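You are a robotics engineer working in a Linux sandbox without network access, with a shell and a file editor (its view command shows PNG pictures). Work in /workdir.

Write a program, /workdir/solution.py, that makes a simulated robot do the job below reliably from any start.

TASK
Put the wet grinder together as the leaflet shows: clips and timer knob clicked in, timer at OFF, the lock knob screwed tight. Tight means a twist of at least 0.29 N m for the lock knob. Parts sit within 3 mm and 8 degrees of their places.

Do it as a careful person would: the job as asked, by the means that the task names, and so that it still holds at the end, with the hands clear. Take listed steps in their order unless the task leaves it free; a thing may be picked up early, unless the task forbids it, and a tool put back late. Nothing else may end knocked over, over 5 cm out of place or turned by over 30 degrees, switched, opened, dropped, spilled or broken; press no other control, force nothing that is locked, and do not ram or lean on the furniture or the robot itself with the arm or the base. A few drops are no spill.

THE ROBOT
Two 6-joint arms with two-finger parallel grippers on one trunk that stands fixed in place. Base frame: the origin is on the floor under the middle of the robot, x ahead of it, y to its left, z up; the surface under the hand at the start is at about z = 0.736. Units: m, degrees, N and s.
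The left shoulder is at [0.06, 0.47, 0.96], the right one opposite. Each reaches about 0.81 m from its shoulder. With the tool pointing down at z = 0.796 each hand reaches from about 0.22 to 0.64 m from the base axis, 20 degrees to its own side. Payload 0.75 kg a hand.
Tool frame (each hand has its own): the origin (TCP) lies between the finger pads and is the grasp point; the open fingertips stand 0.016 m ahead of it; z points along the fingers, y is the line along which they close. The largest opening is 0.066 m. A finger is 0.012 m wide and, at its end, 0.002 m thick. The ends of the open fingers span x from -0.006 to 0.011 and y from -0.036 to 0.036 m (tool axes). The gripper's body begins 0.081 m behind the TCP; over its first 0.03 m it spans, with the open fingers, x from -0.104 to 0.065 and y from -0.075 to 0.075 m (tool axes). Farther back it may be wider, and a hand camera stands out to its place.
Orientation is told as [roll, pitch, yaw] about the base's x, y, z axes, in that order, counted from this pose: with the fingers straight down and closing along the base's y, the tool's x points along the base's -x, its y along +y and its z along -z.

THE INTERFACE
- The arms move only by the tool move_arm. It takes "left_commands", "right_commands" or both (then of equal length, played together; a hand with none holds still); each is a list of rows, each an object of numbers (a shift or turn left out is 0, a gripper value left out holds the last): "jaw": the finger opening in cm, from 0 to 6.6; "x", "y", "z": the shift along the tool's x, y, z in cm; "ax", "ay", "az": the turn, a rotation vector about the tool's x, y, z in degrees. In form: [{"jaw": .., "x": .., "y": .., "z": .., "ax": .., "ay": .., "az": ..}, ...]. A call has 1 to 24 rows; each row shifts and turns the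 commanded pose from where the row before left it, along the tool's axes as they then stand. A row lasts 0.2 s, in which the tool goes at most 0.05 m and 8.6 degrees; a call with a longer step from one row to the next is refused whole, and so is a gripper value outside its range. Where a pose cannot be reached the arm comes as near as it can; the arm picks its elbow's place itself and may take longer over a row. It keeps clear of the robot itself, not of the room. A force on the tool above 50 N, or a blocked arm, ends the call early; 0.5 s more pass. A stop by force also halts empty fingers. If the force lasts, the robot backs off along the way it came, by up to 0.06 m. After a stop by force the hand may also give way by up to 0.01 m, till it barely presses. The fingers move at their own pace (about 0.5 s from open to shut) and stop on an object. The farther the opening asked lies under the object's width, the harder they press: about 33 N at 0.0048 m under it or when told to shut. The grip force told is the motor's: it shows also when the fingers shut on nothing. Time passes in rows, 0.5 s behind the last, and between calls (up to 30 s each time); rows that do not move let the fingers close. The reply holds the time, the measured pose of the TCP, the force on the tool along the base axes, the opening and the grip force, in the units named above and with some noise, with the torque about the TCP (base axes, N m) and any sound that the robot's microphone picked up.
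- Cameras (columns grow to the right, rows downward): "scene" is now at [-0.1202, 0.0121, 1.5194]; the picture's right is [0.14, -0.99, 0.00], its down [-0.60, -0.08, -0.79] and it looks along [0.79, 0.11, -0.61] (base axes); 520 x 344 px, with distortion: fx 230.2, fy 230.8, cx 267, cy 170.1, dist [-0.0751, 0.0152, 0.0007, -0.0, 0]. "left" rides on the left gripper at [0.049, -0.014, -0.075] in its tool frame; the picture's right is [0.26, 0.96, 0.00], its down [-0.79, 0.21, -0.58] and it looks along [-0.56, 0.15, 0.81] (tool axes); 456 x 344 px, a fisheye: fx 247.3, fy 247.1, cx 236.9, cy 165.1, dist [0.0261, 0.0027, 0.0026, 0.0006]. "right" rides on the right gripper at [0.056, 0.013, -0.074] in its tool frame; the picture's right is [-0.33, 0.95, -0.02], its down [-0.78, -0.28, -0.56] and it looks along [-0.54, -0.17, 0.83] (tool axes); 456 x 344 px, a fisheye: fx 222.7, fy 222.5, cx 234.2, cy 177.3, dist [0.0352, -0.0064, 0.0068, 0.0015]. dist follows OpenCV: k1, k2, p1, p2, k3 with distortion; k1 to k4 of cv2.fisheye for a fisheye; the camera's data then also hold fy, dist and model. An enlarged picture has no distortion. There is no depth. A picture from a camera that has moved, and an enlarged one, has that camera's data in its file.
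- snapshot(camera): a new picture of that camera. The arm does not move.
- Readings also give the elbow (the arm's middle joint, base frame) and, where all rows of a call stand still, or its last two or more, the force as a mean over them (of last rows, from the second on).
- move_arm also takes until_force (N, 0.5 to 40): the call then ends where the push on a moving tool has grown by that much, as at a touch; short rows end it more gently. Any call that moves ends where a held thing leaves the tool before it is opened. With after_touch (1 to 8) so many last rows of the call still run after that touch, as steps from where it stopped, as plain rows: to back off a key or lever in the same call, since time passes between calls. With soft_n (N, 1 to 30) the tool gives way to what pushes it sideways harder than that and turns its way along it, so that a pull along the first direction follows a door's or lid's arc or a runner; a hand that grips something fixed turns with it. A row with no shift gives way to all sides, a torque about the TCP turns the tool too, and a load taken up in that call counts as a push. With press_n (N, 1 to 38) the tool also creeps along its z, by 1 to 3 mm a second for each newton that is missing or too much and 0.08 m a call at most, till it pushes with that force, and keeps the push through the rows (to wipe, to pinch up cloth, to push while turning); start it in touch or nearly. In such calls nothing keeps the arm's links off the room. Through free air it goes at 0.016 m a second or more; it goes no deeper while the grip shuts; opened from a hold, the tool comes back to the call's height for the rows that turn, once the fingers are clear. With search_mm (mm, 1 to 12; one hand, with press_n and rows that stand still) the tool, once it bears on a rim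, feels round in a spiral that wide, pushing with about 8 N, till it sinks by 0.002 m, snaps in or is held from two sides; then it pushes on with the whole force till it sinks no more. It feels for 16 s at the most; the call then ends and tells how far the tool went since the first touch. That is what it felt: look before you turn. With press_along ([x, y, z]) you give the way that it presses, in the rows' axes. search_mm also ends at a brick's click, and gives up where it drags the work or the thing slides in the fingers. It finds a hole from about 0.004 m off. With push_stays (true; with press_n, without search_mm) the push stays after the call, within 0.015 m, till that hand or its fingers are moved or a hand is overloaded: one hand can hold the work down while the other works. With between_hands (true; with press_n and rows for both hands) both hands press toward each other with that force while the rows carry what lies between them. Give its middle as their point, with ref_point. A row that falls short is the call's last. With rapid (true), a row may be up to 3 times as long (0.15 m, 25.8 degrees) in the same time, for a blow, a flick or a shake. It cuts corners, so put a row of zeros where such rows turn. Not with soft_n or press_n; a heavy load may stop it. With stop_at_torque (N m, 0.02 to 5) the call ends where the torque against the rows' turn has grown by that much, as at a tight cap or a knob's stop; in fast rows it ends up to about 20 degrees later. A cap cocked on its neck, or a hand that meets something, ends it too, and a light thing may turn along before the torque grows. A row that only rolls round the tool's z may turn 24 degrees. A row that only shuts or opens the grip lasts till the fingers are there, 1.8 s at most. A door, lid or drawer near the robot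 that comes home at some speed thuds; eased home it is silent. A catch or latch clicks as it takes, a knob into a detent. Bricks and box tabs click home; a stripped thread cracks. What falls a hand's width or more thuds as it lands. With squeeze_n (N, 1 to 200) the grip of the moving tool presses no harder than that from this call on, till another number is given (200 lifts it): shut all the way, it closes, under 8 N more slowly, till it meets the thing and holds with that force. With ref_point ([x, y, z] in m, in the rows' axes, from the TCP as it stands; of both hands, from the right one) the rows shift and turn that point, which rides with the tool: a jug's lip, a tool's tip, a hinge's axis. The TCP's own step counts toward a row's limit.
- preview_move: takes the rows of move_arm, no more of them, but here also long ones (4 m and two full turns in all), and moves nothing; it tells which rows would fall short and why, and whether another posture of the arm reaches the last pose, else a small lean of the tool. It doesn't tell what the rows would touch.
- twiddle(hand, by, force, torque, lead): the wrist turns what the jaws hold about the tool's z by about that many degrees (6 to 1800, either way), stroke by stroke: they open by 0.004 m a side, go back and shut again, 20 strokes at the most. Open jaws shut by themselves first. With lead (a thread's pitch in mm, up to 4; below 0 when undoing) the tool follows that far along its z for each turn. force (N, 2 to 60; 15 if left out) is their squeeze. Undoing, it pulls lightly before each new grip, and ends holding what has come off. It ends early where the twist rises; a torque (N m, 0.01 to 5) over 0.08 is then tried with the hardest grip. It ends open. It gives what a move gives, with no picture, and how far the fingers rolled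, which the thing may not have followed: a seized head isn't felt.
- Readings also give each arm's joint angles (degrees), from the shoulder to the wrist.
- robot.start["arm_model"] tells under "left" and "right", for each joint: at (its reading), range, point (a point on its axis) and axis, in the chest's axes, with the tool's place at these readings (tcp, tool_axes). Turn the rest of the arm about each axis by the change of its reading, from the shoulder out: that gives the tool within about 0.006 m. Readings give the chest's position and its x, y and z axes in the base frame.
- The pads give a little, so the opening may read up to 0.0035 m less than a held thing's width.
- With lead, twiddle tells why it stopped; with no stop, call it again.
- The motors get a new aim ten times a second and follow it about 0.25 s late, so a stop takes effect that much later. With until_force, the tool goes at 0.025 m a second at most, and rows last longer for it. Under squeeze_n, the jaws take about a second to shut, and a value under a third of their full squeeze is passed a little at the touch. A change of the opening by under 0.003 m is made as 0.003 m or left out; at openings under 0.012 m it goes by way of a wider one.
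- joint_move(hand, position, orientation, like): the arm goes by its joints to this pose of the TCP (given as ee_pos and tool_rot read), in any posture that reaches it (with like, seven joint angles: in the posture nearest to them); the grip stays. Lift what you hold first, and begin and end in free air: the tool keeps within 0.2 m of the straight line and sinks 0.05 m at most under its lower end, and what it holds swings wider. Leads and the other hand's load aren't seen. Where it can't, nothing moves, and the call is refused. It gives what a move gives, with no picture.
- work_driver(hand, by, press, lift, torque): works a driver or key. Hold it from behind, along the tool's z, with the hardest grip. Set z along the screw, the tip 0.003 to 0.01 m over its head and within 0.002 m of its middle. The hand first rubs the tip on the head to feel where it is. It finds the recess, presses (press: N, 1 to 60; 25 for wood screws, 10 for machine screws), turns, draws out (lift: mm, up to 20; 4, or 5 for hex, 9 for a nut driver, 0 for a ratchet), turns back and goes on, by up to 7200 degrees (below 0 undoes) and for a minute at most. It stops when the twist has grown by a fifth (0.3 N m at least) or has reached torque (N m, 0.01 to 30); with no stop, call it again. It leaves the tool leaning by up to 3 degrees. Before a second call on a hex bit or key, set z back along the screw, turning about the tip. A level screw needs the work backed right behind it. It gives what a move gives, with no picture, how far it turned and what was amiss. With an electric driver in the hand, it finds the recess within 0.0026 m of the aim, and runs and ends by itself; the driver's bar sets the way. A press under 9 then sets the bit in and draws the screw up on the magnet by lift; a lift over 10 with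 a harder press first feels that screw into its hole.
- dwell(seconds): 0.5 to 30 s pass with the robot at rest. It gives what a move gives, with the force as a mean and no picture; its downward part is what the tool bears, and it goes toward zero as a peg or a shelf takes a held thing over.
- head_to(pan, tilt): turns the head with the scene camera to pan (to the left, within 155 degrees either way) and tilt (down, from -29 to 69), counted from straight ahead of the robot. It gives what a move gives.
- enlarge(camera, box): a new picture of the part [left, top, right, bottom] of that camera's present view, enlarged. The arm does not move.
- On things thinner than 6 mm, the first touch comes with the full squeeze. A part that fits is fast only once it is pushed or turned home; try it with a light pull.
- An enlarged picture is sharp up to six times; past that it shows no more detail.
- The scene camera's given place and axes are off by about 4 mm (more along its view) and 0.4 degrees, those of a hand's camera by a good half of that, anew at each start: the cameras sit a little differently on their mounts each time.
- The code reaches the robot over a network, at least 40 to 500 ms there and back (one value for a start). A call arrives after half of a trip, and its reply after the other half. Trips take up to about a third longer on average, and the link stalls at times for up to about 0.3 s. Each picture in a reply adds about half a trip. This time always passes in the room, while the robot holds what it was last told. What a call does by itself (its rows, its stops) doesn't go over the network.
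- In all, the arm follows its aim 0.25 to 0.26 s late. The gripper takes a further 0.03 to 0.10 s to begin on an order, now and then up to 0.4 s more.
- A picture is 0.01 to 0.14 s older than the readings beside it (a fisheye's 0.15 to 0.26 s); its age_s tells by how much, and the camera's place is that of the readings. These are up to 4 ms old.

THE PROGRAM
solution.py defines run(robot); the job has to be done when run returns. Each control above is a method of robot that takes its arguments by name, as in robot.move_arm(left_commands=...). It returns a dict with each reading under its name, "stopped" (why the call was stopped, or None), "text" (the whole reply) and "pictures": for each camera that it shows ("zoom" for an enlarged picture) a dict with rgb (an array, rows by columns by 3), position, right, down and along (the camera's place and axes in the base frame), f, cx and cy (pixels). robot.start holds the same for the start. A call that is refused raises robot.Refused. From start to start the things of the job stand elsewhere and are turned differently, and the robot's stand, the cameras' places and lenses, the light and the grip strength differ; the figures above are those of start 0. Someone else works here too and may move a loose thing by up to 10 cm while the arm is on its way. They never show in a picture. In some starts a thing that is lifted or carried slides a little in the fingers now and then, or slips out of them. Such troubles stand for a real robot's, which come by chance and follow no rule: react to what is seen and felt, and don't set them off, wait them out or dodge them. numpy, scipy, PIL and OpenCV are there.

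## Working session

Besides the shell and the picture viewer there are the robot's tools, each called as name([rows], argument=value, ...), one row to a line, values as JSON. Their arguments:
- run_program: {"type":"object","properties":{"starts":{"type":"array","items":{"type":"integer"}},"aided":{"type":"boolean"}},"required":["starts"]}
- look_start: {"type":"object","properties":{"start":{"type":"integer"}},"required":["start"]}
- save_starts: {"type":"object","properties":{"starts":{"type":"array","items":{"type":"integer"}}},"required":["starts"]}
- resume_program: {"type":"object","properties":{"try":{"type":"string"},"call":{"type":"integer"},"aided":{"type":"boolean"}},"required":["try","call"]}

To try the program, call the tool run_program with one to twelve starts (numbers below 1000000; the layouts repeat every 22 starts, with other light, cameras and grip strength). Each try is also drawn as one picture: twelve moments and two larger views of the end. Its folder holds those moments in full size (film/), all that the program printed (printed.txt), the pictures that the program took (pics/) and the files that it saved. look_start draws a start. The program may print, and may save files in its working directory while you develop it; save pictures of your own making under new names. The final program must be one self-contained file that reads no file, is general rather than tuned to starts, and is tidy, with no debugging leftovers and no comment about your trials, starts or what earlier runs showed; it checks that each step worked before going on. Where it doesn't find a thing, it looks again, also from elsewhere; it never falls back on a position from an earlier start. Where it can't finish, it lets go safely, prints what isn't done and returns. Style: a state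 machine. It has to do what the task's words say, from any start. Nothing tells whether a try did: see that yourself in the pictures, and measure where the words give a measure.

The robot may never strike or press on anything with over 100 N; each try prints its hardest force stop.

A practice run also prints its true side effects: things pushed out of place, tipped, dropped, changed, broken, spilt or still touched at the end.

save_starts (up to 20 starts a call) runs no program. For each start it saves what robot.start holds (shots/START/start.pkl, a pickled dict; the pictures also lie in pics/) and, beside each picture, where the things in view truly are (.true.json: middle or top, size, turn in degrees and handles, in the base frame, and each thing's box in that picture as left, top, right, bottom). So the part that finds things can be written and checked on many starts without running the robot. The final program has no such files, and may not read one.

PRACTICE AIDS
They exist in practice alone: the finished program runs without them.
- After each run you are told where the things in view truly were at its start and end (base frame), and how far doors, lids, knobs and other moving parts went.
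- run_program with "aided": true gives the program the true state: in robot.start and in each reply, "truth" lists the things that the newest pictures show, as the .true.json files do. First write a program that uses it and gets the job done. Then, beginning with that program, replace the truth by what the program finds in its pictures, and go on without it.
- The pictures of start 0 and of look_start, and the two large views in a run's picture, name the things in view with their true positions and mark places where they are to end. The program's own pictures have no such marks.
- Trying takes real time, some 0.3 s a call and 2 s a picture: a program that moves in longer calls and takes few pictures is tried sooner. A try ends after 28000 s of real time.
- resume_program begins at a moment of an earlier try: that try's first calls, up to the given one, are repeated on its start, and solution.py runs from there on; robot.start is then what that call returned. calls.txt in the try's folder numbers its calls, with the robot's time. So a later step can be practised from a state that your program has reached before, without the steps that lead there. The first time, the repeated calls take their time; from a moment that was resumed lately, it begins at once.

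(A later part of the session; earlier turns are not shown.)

```bash
cd /workdir && cat src/50_scene.py
```

```text
# ---------------------------------------------------------------- finding things

CELL = 4 * MM
GRID = np.stack(np.meshgrid(np.arange(0.18, 0.92, CELL), np.arange(-0.64, 0.64, CELL), 0.0, indexing="ij"), -1)[:, :, 0]
CUBE = np.array([(x, y, z) for x in (-1, 1) for y in (-1, 1) for z in (-1, 1)])


class Palette:
    """Sorts colours by their log ratios of red and of blue to green."""
    NAMES = ("wood", "table", "grey", "yellow", "red", "blue", "green")

    def __init__(self):
        self.centres = np.array([(0.23, -0.45), (-0.16, -0.16), (0.03, -0.08), (0.27, -1.15), (0.85, -0.25),
                                 (-0.42, 0.38), (-0.46, -0.55)])
        self.widths = np.array([(0.07, 0.1), (0.06, 0.08), (0.06, 0.08), (0.1, 0.3), (0.25, 0.3), (0.2, 0.2), (0.15, 0.15)])
        self.wood_light = 165.0

    def classify(self, rgb):
        tone = np.log(rgb + 5)
        hue = tone[..., [0, 2]] - tone[..., 1:2]
        odds = np.exp(-0.5 * (((hue[..., None, :] - self.centres) / self.widths) ** 2).sum(-1)) / self.widths.prod(1)
        return hue, odds / (odds.sum(-1, keepdims=True) + 1e-9)

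    def adapt(self, rgb):
        """Takes on the light and the colour cast of a picture of the table."""
        rgb = rgb[rgb.max(-1) > 70]
        for _ in range(3):
            hue, shares = self.classify(rgb)
            for k in range(3):
                self.centres[k] = np.average(hue, axis=0, weights=shares[:, k] + 1e-9)
        self.wood_light = np.average(rgb.max(-1), weights=shares[:, 0] + 1e-9)

    def share(self, colour, rgb):
        shares = self.classify(rgb)[1]
        low, high = {"dark": (-1, 0.55), "grey": (0.2, 1.1), "white": (0.62, 9)}.get(colour, (None, None))
        if low is None:
            return shares[..., self.NAMES.index(colour)]
        light = rgb.max(-1) / self.wood_light
        return shares[..., 2] * np.clip(0.5 + 4 * np.minimum(light - low, high - light), 0, 1)


class Eye:
    """A camera that takes whole and enlarged pictures."""

    def __init__(self, robot, name, camera):
        self.robot, self.name, self.camera = robot, name, camera
        self.lens = View(robot.start["pictures"][name], camera)
        self.palette = Palette()

    def whole(self):
        return View(self.robot.snapshot(camera=self.name)["pictures"][self.name], self.camera)

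    def zoom(self, points):
        uv = self.lens.project(points)
        low = np.clip(uv.min(0), 0, self.lens.size - 30)
        high = np.clip(uv.max(0), low + 30, self.lens.size)
        reply = self.robot.enlarge(camera=self.name, box=np.r_[low, high].tolist())
        return View(reply["pictures"]["zoom"], self.camera)

    def close_up(self, point, radius):
        return self.zoom(point + radius * (CUBE * [1, 1, 0]) @ self.camera.world[:3, :3].T)


class Scene:
    """Where the table, the boards and the parts are."""

    def __init__(self, robot, belief, arms):
        self.robot, self.belief, self.arms = robot, belief, arms
        self.parts = [Part(kind) for kind in catalogue() for _ in range(max(1, len(kind.seats)))]
        self.base, self.drum, self.cradle = (self.named(name)[0] for name in ("base", "drum", "cradle"))
        self.table = Body(Shape(box(100, 1200, -900, 900, -200, 0, drawn=False)))
        belief.put(self.table, None, pose((0, 0, 0.74)), spread((0, 0, 8), 0))
        self.deck = Body(DECK)
        self.boards = []
        self.sides = {arm: self.table.at + (0.57, arm.sign * 0.29, 0) for arm in arms}
        self.front = None  # the table's near edge, as a line that gives x for y
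        self.palette = Palette()
        self.head = Eye(robot, "scene", Frame())
        self.eyes = {arm: Eye(robot, arm.side, arm.camera) for arm in arms}

    def named(self, name):
        return [part for part in self.parts if part.name == name]

    def known(self, *without):
        return [part for part in self.parts if part.found and part not in without]

    def screens(self):
        """All that can stand in the way of a look."""
        return self.known() + [body for arm in self.arms for body in arm.fingers]

    def obstacles(self, *without):
        return self.known(*without) + self.boards + [self.table, self.deck]

    def supports(self, part):
        """What the part can lie on, from the table up, each with its height."""
        tops = [(self.table, 0)] + [(board, BOARD) for board in self.boards]
        tops += [(body, TOPS[body.name]) for body in self.known(part) if body.name in TOPS]
        return sorted(((body, body.point(top * MM * UP)[2]) for body, top in tops), key=lambda support: support[1])

    def ground(self, points, part=None, brink=3 * MM):
        """The points let down onto what is under them, or onto a board whose edge is nearer than the brink."""
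        points = np.array(points, float)
        for body, height in self.supports(part):
            margin = brink if body in self.boards else 3 * MM
            points[body.distance(points * FLAT + (height - 4 * MM) * UP, margin + MM) < margin, 2] = height
        return points

    def grounded(self, part, T, eye):
        """A pose moved along the line of sight onto the highest support that is then under it."""
        middle, bottom = apply(T, part.shape.middle), apply(T, part.cloud())[:, 2].min()
        for _, height in self.supports(part)[::-1]:
            shift = (middle - eye) * (height - bottom) / (middle - eye)[2]
            if abs(self.ground([middle + shift], part, min(part.shape.half[:2].min(), 0.02))[0, 2] - height) < MM:
                break
        return shifted(T, shift)

    # the table and the boards

    def overview(self):
        return self.head.zoom(GRID[[0, -1]][:, [0, 160, -1]].reshape(-1, 3) + (self.table.at[2] + 0.02) * UP)

    def survey(self):
        self.robot.head_to(pan=0, tilt=47)
        told = camera_pose(self.robot.snapshot(camera="scene")["pictures"]["scene"])
        self.belief.put(self.head.camera, None, told, spread(5, 0.4))
        wide = self.overview()
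        self.palette.adapt(sample(wide.rgb, wide.project(self.ground(GRID[30:140, 40:-40]))))
        self.map_table(wide)
        self.search(self.head, wide, self.parts)
        self.map_table(wide)

    def map_table(self, view):
        level = GRID + self.table.at[2] * UP
        rgb = sample(view.rgb, view.project(level))
        green = self.palette.share("table", rgb) > 0.5
        green &= rgb[..., 1] > 0.62 * np.median(rgb[green, 1])
        green = cv2.morphologyEx(green.astype(np.uint8), cv2.MORPH_OPEN, np.ones((2, 7)))
        self.table_area = cv2.fillConvexPoly(0 * green, cv2.convexHull(cv2.findNonZero(green)), 1) > 0
        y, x = GRID[0, 60:-60, 1], GRID[self.table_area.argmax(0)[60:-60], 0, 0]
        self.front = np.polyfit(y, x, 1)

        wood = self.palette.share("wood", sample(view.rgb, view.project(level + BOARD * MM * UP))) > 0.5
        wood[wood] = view.unhidden(level[wood] + BOARD * MM * UP, [self.base] * self.base.found)
        wood = cv2.morphologyEx((wood & self.table_area).astype(np.uint8), cv2.MORPH_OPEN, np.ones((3, 3)))
        _, patches = cv2.connectedComponents(wood)
        wood &= np.bincount(patches.ravel())[patches] > 24
        self.boards = []
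        for side in (-1, 1):
            cells = GRID[(wood > 0) & (side * (GRID[..., 1] - self.corridor(wood)) > 0)]
            if len(cells) > 300:
                corners = cv2.boxPoints(cv2.minAreaRect(np.float32(cells[:, :2] / MM)))
                shape = Shape(Block([(x, y, z) for x, y in corners for z in (-100, BOARD)], drawn=False))
                self.boards.append(Body(shape, parent=self.table))

    @staticmethod
    def corridor(wood):
        """The y that parts the wood into a left and a right board."""
        y, split = GRID[wood > 0, 1], 0.0
        for _ in range(5):
            if y.min() < split < y.max():
                split = (np.percentile(y[y < split], 90) + np.percentile(y[y > split], 10)) / 2
        return split

    # parts

    def unexplained(self, part, view):
        """The ground's cells, and those in front of which is something unknown and not much larger than the part."""
        ground = self.ground(GRID, part) + 3 * MM * UP
        rgb = sample(view.rgb, view.project(ground))
        strange = self.palette.share("wood", rgb) + self.palette.share("table", rgb) < 0.7
        strange[strange] = view.unhidden(ground[strange], self.screens())
        low = ground[..., 2] < self.table.at[2] + 0.015
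        if part.shape.reach < 0.12:
            large = cv2.blur(np.float32(strange & low), (20, 20)) > 0.85
            strange &= cv2.dilate(np.uint8(large), np.ones((23, 23))) == 0
        return ground, strange & self.table_area & (part.handled | low)

    def candidates(self, part, view):
        """Spots of the ground, best first, over which a patch has the part's colour and size."""
        ground, strange = self.unexplained(part, view)
        share = self.palette.share(part.kind.colour, sample(view.rgb, view.project(ground))) * strange
        width = np.sqrt(part.shape.half[0] * part.shape.half[1]) / CELL
        patch = cv2.GaussianBlur(share, (0, 0), 0.6 * width) - 0.8 * cv2.GaussianBlur(share, (0, 0), 1.5 * width)
        peaks = (patch == cv2.dilate(patch, np.ones((5, 5)))) & (patch > max(0.03, 0.2 * patch.max()))
        spots = ground[peaks][np.argsort(-patch[peaks])[:5]] - 3 * MM * UP
        sight = view.camera.at - spots
        return spots + sight * [1, 1, 0] / sight[:, 2:] * min(part.shape.half.min(), BASE_TOP * MM)

    def guesses(self, part, view, spot):
        """Poses near a spot, best first, in which the part's outline meets edges."""
        pixel, reach, scored = view.pixel_size(spot), part.shape.reach, []
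        blur = float(np.clip(round(0.03 * reach / pixel), 1, 5))
        for rest in part.kind.rests:
            for yaw in np.arange(0, part.kind.period(rest), 6 if reach > 0.08 else 12):
                part.T = part.resting(spot, rot_z(yaw * DEG) @ rest)
                _, uv, normals = view.outline(part, self.known(), 2 * blur + 1)
                if len(uv) > 10:
                    shift, score = view.best_shift(uv, normals, int((8 * MM + 0.4 * reach) / pixel), blur)
                    moved = view.project(part.middle + np.diag([MM, MM, 0]))
                    by = np.linalg.solve((moved[:2] - moved[2]).T / MM, shift)
                    scored.append((score, shifted(part.T, np.r_[by, 0])))
        best = []
        for score, T in sorted(scored, key=lambda entry: -entry[0]):
            if all(np.linalg.norm(difference(T, other)[3:]) > 40 * DEG for other in best):
                best.append(T)
        return [self.grounded(part, T, view.camera.at) for T in best[:3]]

    def try_pose(self, part, view, T):
        """Fits the part from a pose on the ground; gives how well edges and colour bear it out."""
        radius = part.shape.half[:2].min() * 0.8 if part.last_seen and part.shape.reach < 0.08 else 6 * MM
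        around = self.ground(apply(T, part.shape.middle) + radius * CUBE, part)[:, 2]
        rise = 6 if np.ptp(around) > MM else 1.5 if part.name == "stone" else 0.4
        tilt = 10 if np.ptp(around) > MM and part.last_seen else 0.3
        self.belief.put(part, self.table, inverse(self.table.T) @ T, spread((20, 20, rise), (tilt, tilt, 15)))
        match, = self.belief.fit([(view, part)], self.screens(), (9, 6, 4, 3, 2)[2 * (part.shape.reach < 0.08):])
        fitting = min(self.tinted(part, view) / part.kind.tint, self.apart(part, view) / 0.4)
        hidden = len(view.outline(part)[0]) - match.count
        if part is self.base and not self.stub_shows(view):
            fitting = min(fitting, 0.6)
        refuted = sum(np.linalg.norm(point - part.at) < 6 * MM for point in part.last_seen)
        inside = any(other.distance(part.middle[None], MM)[0] < -2 * MM for other in self.known(part))
        return match.score * match.count / (match.count + 4 + 0.3 * hidden) * min(1.0, fitting) * 0.85 ** refuted * (not inside)

    def tinted(self, part, view, *also):
        """The share of the part that shows in its colour."""
        rgb = view.colours(part, self.screens())
        return sum(self.palette.share(colour, rgb).sum() for colour in (part.kind.colour, *also)) / (len(rgb) + 1)

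    def stub_shows(self, view):
        """Whether the base has its dark timer stub where its pose would put it."""
        inner, outer = (np.median(sample(view.rgb, view.project(self.base.point(MM * (STUB + r * Round.spokes(1, 0.3))))))
                        for r in (4.5, 11))
        return inner < 0.7 * outer

    def apart(self, part, view):
        """The share of the ground around a part that shows bare, as it does not around a picture of the part."""
        ring = self.ground(part.middle + (part.shape.reach + 4 * MM) * Round.spokes(1, 0.15), part)
        ring = ring[view.unhidden(ring + MM * UP, self.screens() + [part])]
        rgb = sample(view.rgb, view.project(ring))
        bare = self.palette.share("wood", rgb) + self.palette.share("table", rgb)
        return np.maximum(bare, ring[:, 2] > self.table.at[2] + 0.02).sum() / (len(ring) + 0.1)

    def trial(self, part, view, T):
        """The score and the pose that a fit from a pose would give."""
        memory = self.belief.remember()
        result = self.try_pose(part, view, T), view, part.world
        self.belief.recall(memory)
        return result

    @staticmethod
    def rivals(part, view, T):
        """Turned or shifted poses that are easily mistaken for a given one."""
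        angles = [a for a in (-12, 12, 90, 180, 270) if abs(a) < part.kind.period(np.eye(3))]
        pivots = [apply(T, part.shape.middle), T[:3, 3]][:1 + (np.linalg.norm(part.shape.middle[:2]) > MM)]
        aside = 0.1 * part.shape.reach * unit((T[:3, 3] - view.camera.at) * FLAT)
        return [about(pivot, rot_z(a * DEG)) @ T for pivot in pivots for a in angles] + [shifted(T, s * aside) for s in (-1, 1)]

    def search(self, eye, wide, wanted):
        """Looks for those of the wanted parts that are missing."""
        ground = self.ground(GRID[self.table_area][::3])
        self.palette = eye.palette = Palette()
        self.palette.adapt(sample(wide.rgb, wide.project(ground[wide.shows(wide.project(ground))])))
        views = []
        for part in sorted((p for p in wanted if not p.found), key=lambda p: -p.shape.reach):
            part.found = bool(part.lost_at_seat and self.in_seat(part, eye) or self.on_ground(part, eye, wide, views))

    def on_ground(self, part, eye, wide, views):
        """Whether a missing part shows lying somewhere. The close-ups that this takes are added to the views."""
        best, reach = (0, None, None), part.shape.reach
        for spot in self.candidates(part, wide):
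            middle = spot + part.shape.half[2] * UP
            radius = max(1.15 * reach, reach + 0.02, 0.15 * np.linalg.norm(middle - eye.camera.at))
            view = next((v for v, r in views if r < 1.4 * radius
                         and v.shows(v.project(middle), 1.1 * reach / v.pixel_size(middle))), None)
            if view is None:
                view = eye.close_up(middle, radius)
                views.append((view, radius))
            part.parent, part.scale = None, self.belief.scale
            best = max([best] + [self.trial(part, view, T) for T in self.guesses(part, view, spot)], key=first)
            if best[0] > 0.55:
                break
        before = 0.25
        while best[0] > before + 0.03:
            before, view, T = best
            best = max([best] + [self.trial(part, view, rival) for rival in self.rivals(part, view, T)], key=first)
        score, view, T = best
        if score > 0.44:
            self.try_pose(part, view, self.grounded(part, T, view.camera.at))
            self.read_mark(part, view)
        return score > 0.44

    def in_seat(self, part, eye):
        """Whether a part shows in its seat."""
        memory, self.palette = self.belief.remember(), eye.palette
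        self.belief.put(part, part.seat.parent, part.seat.T, spread((2, 2, 3), 3))
        if eye.lens.shows(eye.lens.project(part.middle)):
            view = eye.close_up(part.middle, part.shape.reach + 0.04)
            match = self.belief.observe(view, [part], self.screens(), []).get(part)
            if match and match.score * min(1, 0.5 * self.tinted(part, view) / part.kind.tint) > 0.42:
                return True
        self.belief.recall(memory)
        return False

    def hiding_places(self, part):
        """Where the hands should look for a part that the head does not see."""
        top = self.base.point(BASE_TOP * MM * UP)
        places = part.last_seen[-1:] + part.last_seen[:-1][:1]
        for arm, side in self.sides.items():
            places += [top + (x, arm.sign * 0.06, 0) for x in (0.06, -0.06)] + [side + (x, 0, 0) for x in (0.15, -0.1)]
        return self.ground(places)

    def read_mark(self, part, view):
        """Turns the timer knob round if its white mark shows on the other half of its fin."""
        if part.name == "timer knob":
            points = part.point(np.array([(s * x, y, 24.6) for s in (1, -1) for y in (-1.5, 0, 1.5) for x in range(5, 12)]) * MM)
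            if view.unhidden(points, self.screens()).all() and unit(part.local(view.camera.at))[2] > 0.4:
                ahead, behind = sample(view.rgb, view.project(points))[:, 1].reshape(2, 3, -1).mean(2).max(1)
                if behind > 1.3 * ahead:
                    part.T = part.T @ pose(R=rot_z(np.pi))

    # looking from a hand

    def calibrate_camera(self, arm):
        """Finds how the camera sits on its hand from where it shows the fingers."""
        view = self.eyes[arm].lens
        start = self.belief.sweep(view, arm.fingers, arm.fingers)
        self.belief.fit([(view, finger) for finger in arm.fingers], arm.fingers, (6, 4, 3, 2, 1.5), start)

    def look(self, arm, lead=(), view=None):
        """Updates the belief from a picture of a hand's camera; gives the parts that are not where they were expected."""
        view, self.palette = view or self.eyes[arm].whole(), self.eyes[arm].palette
        groups = [[part for part in lead if (part is arm.held) == held] for held in (False, True)]
        amiss = self.amiss(view, self.belief.observe(view, self.known(), self.screens(), groups))
        for part in set(lead) - set(amiss):
            self.read_mark(part, view)
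        return amiss

    def inspect(self, arm, part, *beside):
        """Looks at a part that may have been nudged or lie tilted; tells whether it is there."""
        view, memory, results = self.eyes[arm].whole(), self.belief.remember(), []
        for handicap, doubt in ((0, spread((1, 1, 0.2), (0.2, 0.2, 2))), (0.15, spread((5, 5, 3), (12, 12, 8)))):
            self.belief.recall(memory)
            self.belief.loosen(part, doubt)
            there = (self.base if part.done else part) not in self.look(arm, [part, *beside], view)
            score = Match(view, part, self.screens(), 1).score - handicap
            results.append((there and (score > 0.35 or not handicap), score, self.belief.remember()))
            if part.done or score > 0.6:
                break
        there, _, memory = max(results, key=lambda result: result[:2])
        self.belief.recall(memory)
        return there

    def amiss(self, view, matches):
        built = {part: match.count * (match.score - SEEN) for part, match in matches.items() if part.done and part.name != "stone"}
        amiss = [self.base] * int(sum(built.values()) < -8 or built.get(self.cradle, 0) < -25)
        colourless = [part for part in self.named("clip") if part in matches and self.tinted(part, view, "wood") < 0.45]
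        return amiss + [part for part, match in matches.items() if not part.done and (match.score < SEEN or part in colourless)]

    def check_base(self):
        """Looks whether the base has moved, and finds it again if it has."""
        view = self.head.close_up(self.base.middle, 0.3)
        built, memory, fits = [part for part in self.parts if part.done], self.belief.remember(), []
        for shift, turn in ((0.5, 0.3), (15, 4), (45, 10)):
            self.belief.recall(memory)
            self.belief.loosen(self.base, spread((shift, shift, 0), (0, 0, turn)))
            matches = self.belief.observe(view, built, self.screens(), [])
            fits.append((sum(match.count * match.score for match in matches.values()) - shift, self.belief.remember()))
            if self.base in matches and matches[self.base].score > 0.7:
                break
        self.belief.recall(max(fits, key=first)[1])
        if self.cradle in matches:
            self.check_cradle(view)

    def check_cradle(self, view):
        """Finds how far the cradle is turned on the shaft."""
        cradle, screens = self.cradle, self.screens() + [arm.palm for arm in self.arms]
        start, fits = cradle.T, [(0.25, cradle.T)]
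        for angle in range(-90, 90, 3):
            cradle.T = start @ pose(R=rot_z(angle * DEG))
            _, uv, normals = view.outline(cradle, screens)
            fits.append((view.agreement(uv, normals, 1).sum() / (len(uv) + 20) + 0.05 * (angle == 0), cradle.T))
        cradle.T = max(fits, key=first)[1]
        self.belief.loosen(cradle, spread(0, (0, 0, 3 * (cradle.T is not start))))
```

```bash
cd /workdir && cat src/60_planner.py; cat dev/sim.py
```

```text
# ---------------------------------------------------------------- planning holds and ways

PICK_GAP, RELEASE_GAP = 14 * MM, 7 * MM  # how much wider than a part the fingers open
HOVER = 35 * MM
ANY = (-np.inf, np.inf)


def distances(points, obstacles, limit):
    low, high = (f(points.reshape(-1, 3), axis=0) for f in (np.min, np.max))
    near = [body for body in obstacles
            if np.linalg.norm(body.middle - np.clip(body.middle, low, high)) < 1.1 * body.shape.reach + limit]
    return np.min([np.full(points.shape[:-1], limit)] + [body.distance(points, limit) for body in near], axis=0)


def strain(arm, poses, mass, shoulder=ANY):
    """How awkward hand poses are for an arm whose shoulder should stay in a range; infinite where it does not reach them."""
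    q = arm.joints(poses)
    _, _, elbow, roll, pitch, spin = np.moveaxis(np.abs(q) / DEG, -1, 0)
    cost = ((0.12 + mass) * (np.maximum(56 - elbow, 0) / 10) ** 2 + (np.maximum(47 - elbow, 0) / 9) ** 2
            + 0.2 * (roll / 70) ** 2 + 0.2 * (np.maximum(28 - pitch, 0) / 8) ** 2 + 0.25 * (spin / 140) ** 4)
    cost = cost + np.minimum(0.6 * np.abs(q[..., 1] - np.clip(q[..., 1], *shoulder)) / DEG, 5)
    return np.where(leeway(q) > 1.5 * DEG, cost, np.inf)


def crowding(arm, T, opening, obstacles, most=5 * MM, every=1):
    """How tight it is around the hand in a pose; infinite where it does not fit."""
    points, need = (values[::every] for values in arm.cloud(min(opening, WIDEST)))
    gaps = distances(apply(T, points), obstacles, 2 * most)
    for shaft in [apply(inverse(T), body.point(SHAFT)) for body in obstacles if body.name == "base"]:
        gaps, need = np.r_[gaps, arm.palm.shape.distance(shaft).min() - 3 * MM], np.r_[need, most]
    room = min((gaps / np.minimum(need, most)).min(), gaps.min() / MM)
    return 1.5 * (2 - room) ** 3 + 100 * max(0.7 - room, 0) ** 2 if gaps.min() > -0.5 * most else np.inf


def stop_short(arm, T, opening, obstacles, slack, every=1):
    """The cost of the lack of room around a pose, and how far over it, up to a slack, the hand best stops."""
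    best = (np.inf, 0.0)
    for height in np.arange(slack, -MM, -5 * MM):
        cost = crowding(arm, shifted(T, height * UP), opening, obstacles, every=every)
        best = min(best, (cost + 400 * height, height))
        if cost >= best[0]:
            break
    return best


class Options:
    """The poses in which a hand can hold a part that stands somewhere, by hold and by like turn of the part.

    Each of the helps is a cost, a spin of the cradle and a motion that brings the hand where the arm reaches better.
    """
    slack = 0.0  # how much higher the hand may stay where room is short

    def __init__(self, arm, part, where, grips, widths, extra, rise, obstacles, helps=(), shoulder=ANY):
        self.arm, self.widths, self.obstacles = arm, widths, obstacles
        self.poses = (where @ part.sized(part.kind.alike))[None] @ grips[:, None]
        slant = self.poses[..., 2, 1]
        self.cost = np.where((self.poses[..., 2, 2] < 0.05) & (np.abs(slant) < 0.6), extra[:, None] + (slant / 0.3) ** 2, np.inf)
        fair = np.isfinite(self.cost)
        helps = [(0, 0, np.eye(4)), *helps]
        costs = [cost + sum(strain(arm, pose(z * UP) @ motion @ self.poses[fair], part.mass, shoulder) for z in (0, rise))
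                 for cost, _, motion in helps]
        self.spins = np.zeros(fair.shape)
        self.spins[fair] = np.array([spin for _, spin, _ in helps])[np.argmin(costs, axis=0)]
        self.cost[fair] += np.min(costs, axis=0)
        self.crowding, self.checks = np.zeros(fair.shape), np.zeros(fair.shape, int)

    def spin(self, hold):
        return self.spins[hold, self.cost[hold].argmin()]

    def best(self, hold=None):
        """The cost, the hold and the pose of the best option; the room is checked only as far as is needed."""
        while True:
            h = self.cost.min(1).argmin() if hold is None else hold
            index = h, self.cost[h].argmin()
            if self.checks[index] == 2 or np.isinf(self.cost[index]):
                return self.cost[index], h, self.poses[index]
            every = 1 if self.checks[index] else 11
            cost = stop_short(self.arm, self.poses[index], self.widths[h], self.obstacles, self.slack, every)[0]
            self.cost[index] += cost - self.crowding[index]
            self.crowding[index], self.checks[index] = cost, self.checks[index] + 1

    def favour(self, other, weight):
        """Prefers, for each hold, the poses in which the wrist stands as in the other's best."""
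        best = other.poses[range(len(other.cost)), other.cost.argmin(1)]
        self.cost += weight * ((self.arm.joints(self.poses) - self.arm.joints(best[:, None]))[..., [3, 5]] ** 2).sum(-1)

    def shun(self, hands):
        """Makes the poses dearer in which the hand is turned as in one of these."""
        for hand in hands:
            self.cost += 2 * ((self.poses[..., :3, :3] * hand[:3, :3]).sum((-1, -2)) > 1 + 2 * np.cos(20 * DEG))

    def by_hold(self):
        return np.array([self.best(h)[0] for h in range(len(self.cost))])


class Plan:
    """Which arm takes a part in which hold, where it sets it down on the way, and how far the cradle is spun for it."""

    def __init__(self, cost, arm, part, hold, hand, stopover=None, spin=0.0):
        self.cost, self.arm, self.part, self.stopover, self.spin = cost, arm, part, stopover, spin
        self.width = part.kind.holds[hold].width * part.scale
        self.seat, self.hand, self.grip = part.seat, hand, inverse(part.world) @ hand

    def over(self, height):
        """The hand's pose at a height over its hold on the part as that now stands."""
        return self.arm.above(self.part.world @ self.grip, height)

    def turned(self, angle):
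        """The same plan with the hand farther round the part's axis."""
        plan = copy.copy(self)
        plan.grip = pose(R=rot_z(angle)) @ self.grip
        plan.hand = self.part.world @ plan.grip
        return plan


class Planner:
    def __init__(self, scene):
        self.scene = scene
        self.uneven = []  # places on the boards where nothing should be set down
        self.failed = []  # plans that did not work out
        self.fouling = {}  # by arm and kind: how near the hand comes to the part itself in each hold

    def rise(self, part):
        """How high over its seat a part is free to move sideways."""
        bottom = apply(part.seat.world, part.cloud())[:, 2].min()
        rim = self.scene.drum.point(self.scene.drum.shape.top * UP)[2] if "cradle" in (part.name, part.kind.on) else 0
        return max(part.entry, rim - bottom) + 10 * MM

    def options(self, arm, part, where, gap, rise, extra, helps=(), shoulder=ANY):
        grips = self.grips(part, part.kind.holds)
        widths = [hold.width * part.scale + gap for hold in part.kind.holds]
        if (arm, part.kind) not in self.fouling:
            self.fouling[arm, part.kind] = np.array([crowding(arm, part.world @ T, width - gap + PICK_GAP, [part], 2.5 * MM)
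                                                     for T, width in zip(grips, widths)])
        return Options(arm, part, where, grips, widths, extra + self.fouling[arm, part.kind], rise,
                       self.scene.obstacles(part), helps, shoulder)

    @staticmethod
    def shoulder_ranges(arm, part, point):
        """The shoulder's angles for taking a part at a point and for setting it down. It may not lift a stone far out."""
        if part.name != "stone":
            return ANY, ANY
        angle = np.clip(arm.joints(tool_pose(point, heading_of(point - arm.root[:3, 3]), 22 * DEG))[1], 28 * DEG, 47 * DEG)
        return (-np.inf, angle), (angle, np.inf)

    @staticmethod
    def grips(part, holds):
        grips = part.sized([hold.T for hold in holds])
        grips[:, :3, 3] += (part.scale - 1) * grips[:, :3, :3] @ FINGERTIP
        return grips

    def spins(self, part):
        angles = np.arange(-180, 180, 15) * DEG if part.kind.on == "cradle" else []
        return [(1 + 0.5 * abs(angle), angle, about(self.scene.base.at, rot_z(angle))) for angle in angles]

    def plan(self, part):
        """The easiest way to bring a part to its seat."""
        arms, own = self.scene.arms, np.array([hold.cost for hold in part.kind.holds])
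        take, seat, lower, plans = {}, {}, {}, []
        for arm in arms:
            higher, lower[arm] = self.shoulder_ranges(arm, part, part.at)
            take[arm] = self.options(arm, part, part.world, PICK_GAP, HOVER, 0 * own, [(3, 0, arm.leaning(part.at, 12 * DEG))], higher)
            take[arm].shun([plan.hand for plan in self.failed if plan.arm is arm and plan.part is part])
            options = self.options(arm, part, part.seat.world, RELEASE_GAP, part.entry + 7 * MM, own, self.spins(part), lower[arm])
            options.slack = part.kind.slack
            seat[arm] = options.by_hold()
            take[arm].favour(options, 0.4 * (part.mass > HEAVY))
            costs = take[arm].by_hold() + seat[arm]
            h = costs.argmin()
            plans.append(Plan(costs[h], arm, part, *take[arm].best(h)[1:], spin=options.spin(h)))
        best, detour = min(plans, key=lambda plan: plan.cost), 5.0
        if best.cost > detour + min(costs.min() for costs in seat.values()):
            legs = []
            for extra, where in self.stopovers(part):
                down = [self.options(arm, part, where, RELEASE_GAP, HOVER, take[arm].cost.min(1) + extra + detour, (), lower[arm])
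                        for arm in arms if np.isfinite(take[arm].cost).any()]
                up = [self.options(arm, part, where, PICK_GAP, HOVER, seat[arm], (), self.shoulder_ranges(arm, part, where[:3, 3])[0])
                      for arm in arms if np.isfinite(seat[arm]).any()]
                legs += [(a.cost.min() + b.cost.min(), a, b, where) for a in down for b in up
                         if a.cost.min() + b.cost.min() < best.cost]
            for bound, down, up, where in sorted(legs, key=lambda leg: leg[0]):
                if bound > best.cost - 0.5:
                    break
                if down.cost.min() + up.best()[0] < best.cost and down.best()[0] + up.best()[0] < best.cost:
                    best = Plan(down.best()[0] + up.best()[0], down.arm, part, *take[down.arm].best(down.best()[1])[1:], where)
        return best

    def stopovers(self, part):
        """Free places on the boards, the base and the fitted cover where a part can lie for a new hold, with a cost."""
        scene, base = self.scene, self.scene.base
        radius = np.linalg.norm(part.shape.half[:2])
        top = base.shape.solids[0].corners
        middle, half = (top.max(0) + top.min(0)) / 2, np.ptp(top, axis=0) / 2 - radius - 6 * MM
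        rim = [middle + half * (x, y, 0) for s in (-1, 1) for t in np.linspace(-0.85, 0.85, 7) for x, y in ((s, t), (t, s))]
        rim += list(0.06 * Round.spokes(1, 0.7))
        spots = scene.ground(np.vstack([base.point(rim), GRID[::8, ::8].reshape(-1, 3)]), part)
        around = scene.ground(spots[:, None] + (radius + 4 * MM) * Round.spokes(1, 0.7), part)
        free = distances(spots + 8 * MM * UP, scene.known(part, base), 0.1) > radius + 8 * MM
        free &= (np.ptp(around[..., 2], axis=1) < MM) & (spots[:, 2] > scene.table.at[2] + MM)
        for point in self.uneven + [base.at, scene.drum.at]:
            free &= np.linalg.norm((spots - point)[:, :2], axis=1) > radius + 0.07
        free |= (around[..., 2] > base.point(0.17 * UP)[2]).all(1)
        far = np.max([np.linalg.norm((spots - arm.root[:3, 3])[:, :2], axis=1) for arm in scene.arms], axis=0)
        on_base = np.arange(len(spots)) < len(rim)
        chosen = np.flatnonzero(free)[np.argsort((far - on_base)[free])][:(free & on_base).sum() + 16]
        rest = part.kind.rests[1 if part.name == "clip" else 0]
        return [(1.0 * (on_base[k] and part.name == "stone"), part.resting(spots[k], rot_z(yaw * DEG) @ rest))
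                for k in chosen for yaw in np.arange(0, part.kind.period(rest), 20)]

    def settings(self, arm, where, rise, extra=0.0):
        """The options for setting down the held part as it now lies in the hand."""
        return Options(arm, arm.held, where, arm.hand.seen_from(arm.held)[None], [arm.width + RELEASE_GAP], np.array([extra]),
                       rise, self.scene.obstacles(arm.held), [(4, 0, arm.leaning(where[:3, 3], 4 * DEG))],
                       (arm.q[1], np.inf) if arm.spent else ANY)

    def placing(self, arm, where, rise):
        """The best pose of the hand for setting down the held part at a place, if there is one."""
        options = self.settings(arm, where, rise)
        options.slack = arm.held.kind.slack
        cost, _, T = options.best()
        return T if cost < np.inf else None

    def resting_place(self, arm):
        """The free place where the held part is most easily set down, if there is one."""
        places = [(self.settings(arm, where, HOVER, extra), where) for extra, where in self.stopovers(arm.held)]
        best = (np.inf, None)
        for options, where in sorted(places, key=lambda place: place[0].cost.min()):
            if options.cost.min() < best[0] and options.best()[0] < best[0]:
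                best = (options.best()[0], where)
        return best[1]

    def pressing(self, part, busy):
        """The plan for pressing on a part with the shut fingertips."""
        presses, plans = CLIP_PRESSES if part.name == "clip" else KNOB_PRESSES, []
        for arm in self.scene.arms:
            extra = np.array([press.cost for press in presses]) + 0.5 * (arm is not busy)
            helps = [(0.4 * cost, spin, motion) for cost, spin, motion in self.spins(part)]
            options = Options(arm, part, part.world, self.grips(part, presses), 0 * extra, extra, 10 * MM,
                              self.scene.obstacles(part), helps)
            cost, h, T = options.best()
            plans.append(Plan(cost, arm, part, 0, T, spin=options.spin(h)))
        return self.cheapest(plans, f"no hand can press the {part.name}")

    @staticmethod
    def cheapest(plans, complaint):
        best = min(plans, key=lambda plan: plan.cost)
        if np.isinf(best.cost):
            raise Trouble(complaint)
        return best

    # drawing the base nearer

    def base_shift(self, worth):
        """The straight shift that brings the base nearest to the arms, clear of all else, if it gains enough reach."""
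        scene, base = self.scene, self.scene.base
        foot = base.shape.solids[1]
        outline = foot.surface(0.02)
        outline = outline[(outline[:, 2] < 2 * MM) & (foot.distance(outline + 0.02 * UP) > -MM)]
        outline = base.point(np.vstack([outline + z * UP for z in (-0.04, 0.005, 0.015, 0.04)]))
        shifts = np.array([(x, y, 0) for x in np.arange(0, -0.2, -0.005) for y in np.arange(-0.08, 0.081, 0.005)])
        length, moved = np.linalg.norm(shifts, axis=1), outline + shifts[:, None]
        overhang = (np.polyval(scene.front, moved[..., 1]) - moved[..., 0]).max(1)
        left, right = (np.linalg.norm((base.at + shifts - arm.root[:3, 3])[:, :2], axis=1) for arm in scene.arms)
        cost = (np.maximum(right, 0.53) + 1.5 * np.maximum(right, 0.6) + 0.4 * np.maximum(left, 0.53)
                + np.maximum(left, 0.6) + 3 * np.maximum(left, 0.62) + 0.1 * length + 1.2 * np.maximum(overhang, 0))
        free = (overhang < 40 * MM) & (moved[..., 0].min(1) > 0.21) & (cost < cost[length.argmin()] - worth) & (length > 12 * MM)
        needs = [(other, other.distance(outline, (3 if other in scene.boards else 8) * MM).min() - MM)
                 for other in scene.boards + scene.known(base)]
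        for shift in shifts[free][np.argsort(cost[free])]:
            if all(other.distance(outline + share * shift, 8 * MM).min() > need
                   for share in np.linspace(1, 0, 12) for other, need in needs):
                return shift
        return None

    def pulling(self, shift, busy):
        """The plan for taking the base by its shaft so as to shift it, if an arm reaches."""
        base, plans = self.scene.base, []
        for arm in self.scene.arms:
            own = np.array([hold.cost for hold in base.kind.holds]) + 0.3 * (arm is not busy)
            options = self.options(arm, base, base.world, 2 * PICK_GAP, HOVER, own)
            options.cost += 4 * (1 - (options.poses[..., :3, 1] @ unit(shift)) ** 2)
            options.cost += 2 * (arm.joints(options.poses)[..., 5] / (100 * DEG)) ** 4
            cost, h, T = options.best()
            plans += [Plan(cost, arm, base, h, T)] * int(cost < np.inf)
        return min(plans, key=lambda plan: plan.cost, default=None)

    @staticmethod
    def towing(arm, step):
        """Postures that draw the fingertips along a step.

        The hand swings round them, so that waist and wrist do the work and shoulder and elbow stand still.
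        """
        T, shoulder, postures = arm.hand.world, arm.shoulder.at * FLAT, []
        tip, wrist = apply(T, np.array([FINGERTIP, -WRIST * UP])) * FLAT
        reach, hand = np.linalg.norm(wrist - shoulder), np.linalg.norm(wrist - tip)
        side = np.sign(np.cross(shoulder - tip, wrist - tip)[2])
        for share in eased(int(np.linalg.norm(step) / (4 * MM)) + 3):
            inward = shoulder - tip - share * step
            cos = (inward @ inward + hand ** 2 - reach ** 2) / (2 * np.linalg.norm(inward) * hand)
            turn = heading_of(inward) + side * np.arccos(np.clip(cos, -1, 1)) - heading_of(wrist - tip)
            q = arm.joints(shifted(about(tip, rot_z(turn)) @ T, share * step))
            if not -0.35 < cos < 1 or leeway(q) < 0:
                break
            postures.append(np.r_[q[0], arm.q[1:3], q[3:]])
        return np.array(postures)

    # turning things on the shaft

    @staticmethod
    def arc(arm, T, hub, angle):
        """How a hand that holds something as in T best turns it about the vertical: a cost, where it starts, how far it gets."""
        step = np.copysign(5 * DEG, angle)
        ring = np.array([about(hub, rot_z(k * step)) for k in range(144)]) @ T
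        costs = strain(arm, ring, 0)
        costs[1:][np.abs(np.diff(arm.joints(ring), axis=0)).max(1) > 15 * DEG] = np.inf
        for count in range(min(int(angle / step) + 1, 60), 0, -1):
            worst = np.lib.stride_tricks.sliding_window_view(costs, count + 1).max(1)
            if worst.min() < 0.75:
                return worst.min(), ring[worst.argmin()], step * min(angle / step, count)
        return np.inf, T, 0.0

    def stroke(self, part, angle, busy):
        """The plan for taking a part that sits on the shaft so as to turn it by as much of an angle as can be."""
        plans = []
        for arm in self.scene.arms:
            options = self.options(arm, part, part.world, PICK_GAP, 0, np.array([hold.cost for hold in part.kind.holds]))
            for h in np.unique(options.poses[:, 0, 2, 0].round(1), return_index=True)[1]:
                cost, T, spin = self.arc(arm, options.poses[h, 0], part.at, angle)
                cost += part.kind.holds[h].cost + 0.5 * (arm is not busy) + 2 * abs(angle) / max(abs(spin), DEG)
                cost += crowding(arm, T, options.widths[h], self.scene.obstacles()) + strain(arm, shifted(T, HOVER * UP), 0)
                plans.append(Plan(cost, arm, part, h, T, spin=spin))
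        return self.cheapest(plans, f"no hand can turn the {part.name}")

    # ways through free air

    @staticmethod
    def ladder(arm, q, ceiling):
        """Postures that raise the hand step by step, drawing it in where the arm does not reach."""
        rungs, T = [q], arm.pose_at(q)
        while T[2, 3] < ceiling:
            T = arm.above(T, 15 * MM)
            for _ in range(12):
                q = arm.joints(T)
                if q[4] >= min(18 * DEG, rungs[0][4]) and abs(q[3] - rungs[-1][3]) < 15 * DEG:
                    break
                T = pose(T[:3, 3], arm.pose_at(np.r_[q[:3], rungs[-1][3:]])[:3, :3])
            if leeway(q) < -2 * DEG:
                break
            rungs.append(q)
        return np.array(rungs)

    @staticmethod
    def paced(corners, pace):
        """Postures, one for each row, along a line of postures."""
        corners = np.vstack([np.linspace(a, b, int(np.abs(b - a).max() / 0.1) + 2)[:-1]
                             for a, b in zip(corners, corners[1:])] + [corners[-1:]])
        poses = [forward(q)[0] for q in corners]
        steps = np.array([difference(b, a) for a, b in zip(poses, poses[1:])])
        rows = np.max([np.linalg.norm(steps[:, :3], axis=1) / 0.042, np.linalg.norm(steps[:, 3:], axis=1) / (7.8 * DEG),
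                       np.abs(np.diff(corners, axis=0)).max(1) / (14 * DEG)], axis=0) / pace
        way = np.r_[0, np.cumsum(rows + 1e-6)]
        peak = (corners[:, 1] + corners[:, 2] / 2).argmin()
        stations = np.union1d(eased(int(way[-1]) + 3) * way[-1], [way[peak]] * int(0.01 < way[peak] < way[-1] - 0.01))
        return np.array([np.interp(stations, way, joint) for joint in corners.T]).T

    def route(self, arm, goal, lift=0.0):
        """Postures that raise the hand by at least the lift and lead it, with what it holds, over everything to a pose."""
        points, obstacles = arm.cloud(WIDEST if arm.held is None else arm.width)[0][::3], self.scene.obstacles(arm.held)
        if arm.held:
            points = np.vstack([points, apply(arm.held.seen_from(arm.hand), arm.held.cloud())])
        if leeway(arm.joints(goal)) < -2 * DEG:
            raise Trouble(f"the {arm.side} arm does not reach that far")
        ladders = [self.ladder(arm, q, self.scene.table.at[2] + 0.36) for q in (arm.q, arm.joints(goal))]
        heights = [np.array([arm.pose_at(q)[2, 3] for q in ladder]) for ladder in ladders]
        best = (-np.inf, 0, 0)
        for level in np.arange(min(h[0] for h in heights), max(h[-1] for h in heights) + 0.02, 0.02):
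            i, j = (min((h < max(level, h[0] + least)).sum(), len(h) - 1) for h, least in zip(heights, (lift, 0)))
            corners = self.crossing(arm, ladders[0][i], ladders[1][j])
            way = np.vstack([np.linspace(a, b, int(np.abs((b - a) * [3, 3, 2, 1, 1, 0.5]).max() / 0.1) + 2)
                             for a, b in zip(corners, corners[1:])])
            room = min(distances(apply(arm.pose_at(self.levelled(arm, q, goal)), points), obstacles, 20 * MM).min() for q in way)
            best = max(best, (room - 0.01 * level, i, j))
            if room >= min((16 + 3 * arm.load) * MM, 0.1 * np.abs(corners[-1] - corners[0]).max() - 2 * MM, 19 * MM):
                break
        _, i, j = best
        corners = np.vstack([ladders[0][:i], self.crossing(arm, ladders[0][i], ladders[1][j]), ladders[1][:j][::-1]])
        return np.array([self.levelled(arm, q, goal) for q in self.paced(corners, 0.55 if arm.load > LIGHT else 1.0)])

    @staticmethod
    def crossing(arm, a, b):
        """The corners of the way between two postures.

        Where it is stretched, the arm first goes up in shoulder and elbow, then down in both.
        """
        if min(a[2], b[2]) > arm.stretched - 3 * DEG * (arm.load < LIGHT):
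            return np.array([a, b])
        foot = a + (b - a) * np.clip((a[2] - arm.stretched) / (a[2] - b[2] + 1e-9), 0, 1)
        start, end = (foot, b) if b[2] < a[2] else (a, foot)
        top = (end if b[2] < a[2] else start).copy()
        top[1:3] = np.minimum(start, end)[1:3] - 0.6 * DEG * (arm.load > LIGHT and not arm.spent)
        top[4] = min(top[4] + ((end if b[2] < a[2] else start) - top).sum(), HIGHEST[4])
        return np.array([a, start, top, end, b])

    @staticmethod
    def levelled(arm, q, goal):
        """The posture with the wrist set so that the hand leans as much as at its goal and a heavy load stays level."""
        if arm.load < HEAVY:
            return q
        T = arm.pose_at(q)
        upright = rotation(np.cross(T[:3, :3] @ goal[2, :3], UP))
        return np.r_[q[:3], arm.joints(about(apply(T, -WRIST * UP), upright) @ T)[3:]]
# offline plan of the whole job: python dev/sim.py START.. ; parts are teleported
import sys
exec(open('/workdir/dev/off.py').read())
def note(*w): pass
def ready(s,run=os.environ.get('RUN','040')):
    J=unpickle(sorted(glob.glob('/workdir/runs/%s_start%d/ck_*pull_base*'%(run,s)))[0]);S=J.scene;J.planner.fouling={}
    for p in S.parts: p.found=p in J.belief.slots;p.mass=p.kind.mass
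    S.map_table(fview(sorted(glob.glob('/workdir/runs/%s_start%d/pics/*zoom.png'%(run,s)))[0],S.head.camera)) if setattr(S,'palette',S.head.palette) is None else 0
    sh=J.planner.base_shift(0)
    if sh is not None: S.base.T=shifted(S.base.T,sh)
    return J
def sim(J,until=None):
    S=J.scene;out=[];n=0
    while J.todo and J.part.name!=until:
        p=J.part;t=time.process_time();n+=1
        if n>60: break
        try: st=J.choose()
        except Trouble as e: st=None;out.append('\n  !!%s'%p.name)
        t=time.process_time()-t
        if st==J.find:
            p.found=True;p.seat=Frame(p.sized(p.kind.seats)[0],S.named(p.kind.on)[0]);out.append('?'+p.name)
        elif st==J.turn_cradle:
            try: pl=J.planner.stroke(S.cradle,J.spin,J.arm);out.append('turn%s%.0f'%(pl.arm.side[0],pl.spin/DEG));a=pl.spin
            except Trouble: out.append('!!turn');a=J.spin
            S.cradle.T=S.cradle.T@pose(R=rot_z(a));continue
        elif st:
            pl=J.plan;J.arm=pl.arm
            out.append('%s:%s%.1f/%.0f%s%s'%(p.name[:4],pl.arm.side[0],pl.cost,180-tilt_of(p.world@pl.grip)/DEG,'>' if pl.stopover is not None else '','(%.0fs)'%t if t>4 else ''))
            if pl.stopover is not None: p.parent=S.table;p.T=inverse(S.table.world)@pl.stopover;continue
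        p.parent,p.T=p.seat.parent,p.seat.T;J.todo.pop(0);p.done=True;J.rounds=0
    return ' '.join(out)
if __name__=='__main__' and len(sys.argv)>1:
    for s in map(int,sys.argv[1:]):
        J=ready(s);print(s,'D',[round(float(np.linalg.norm((J.scene.base.at-a.root[:3,3])[:2])),3) for a in J.arms],sim(J),flush=True)
```

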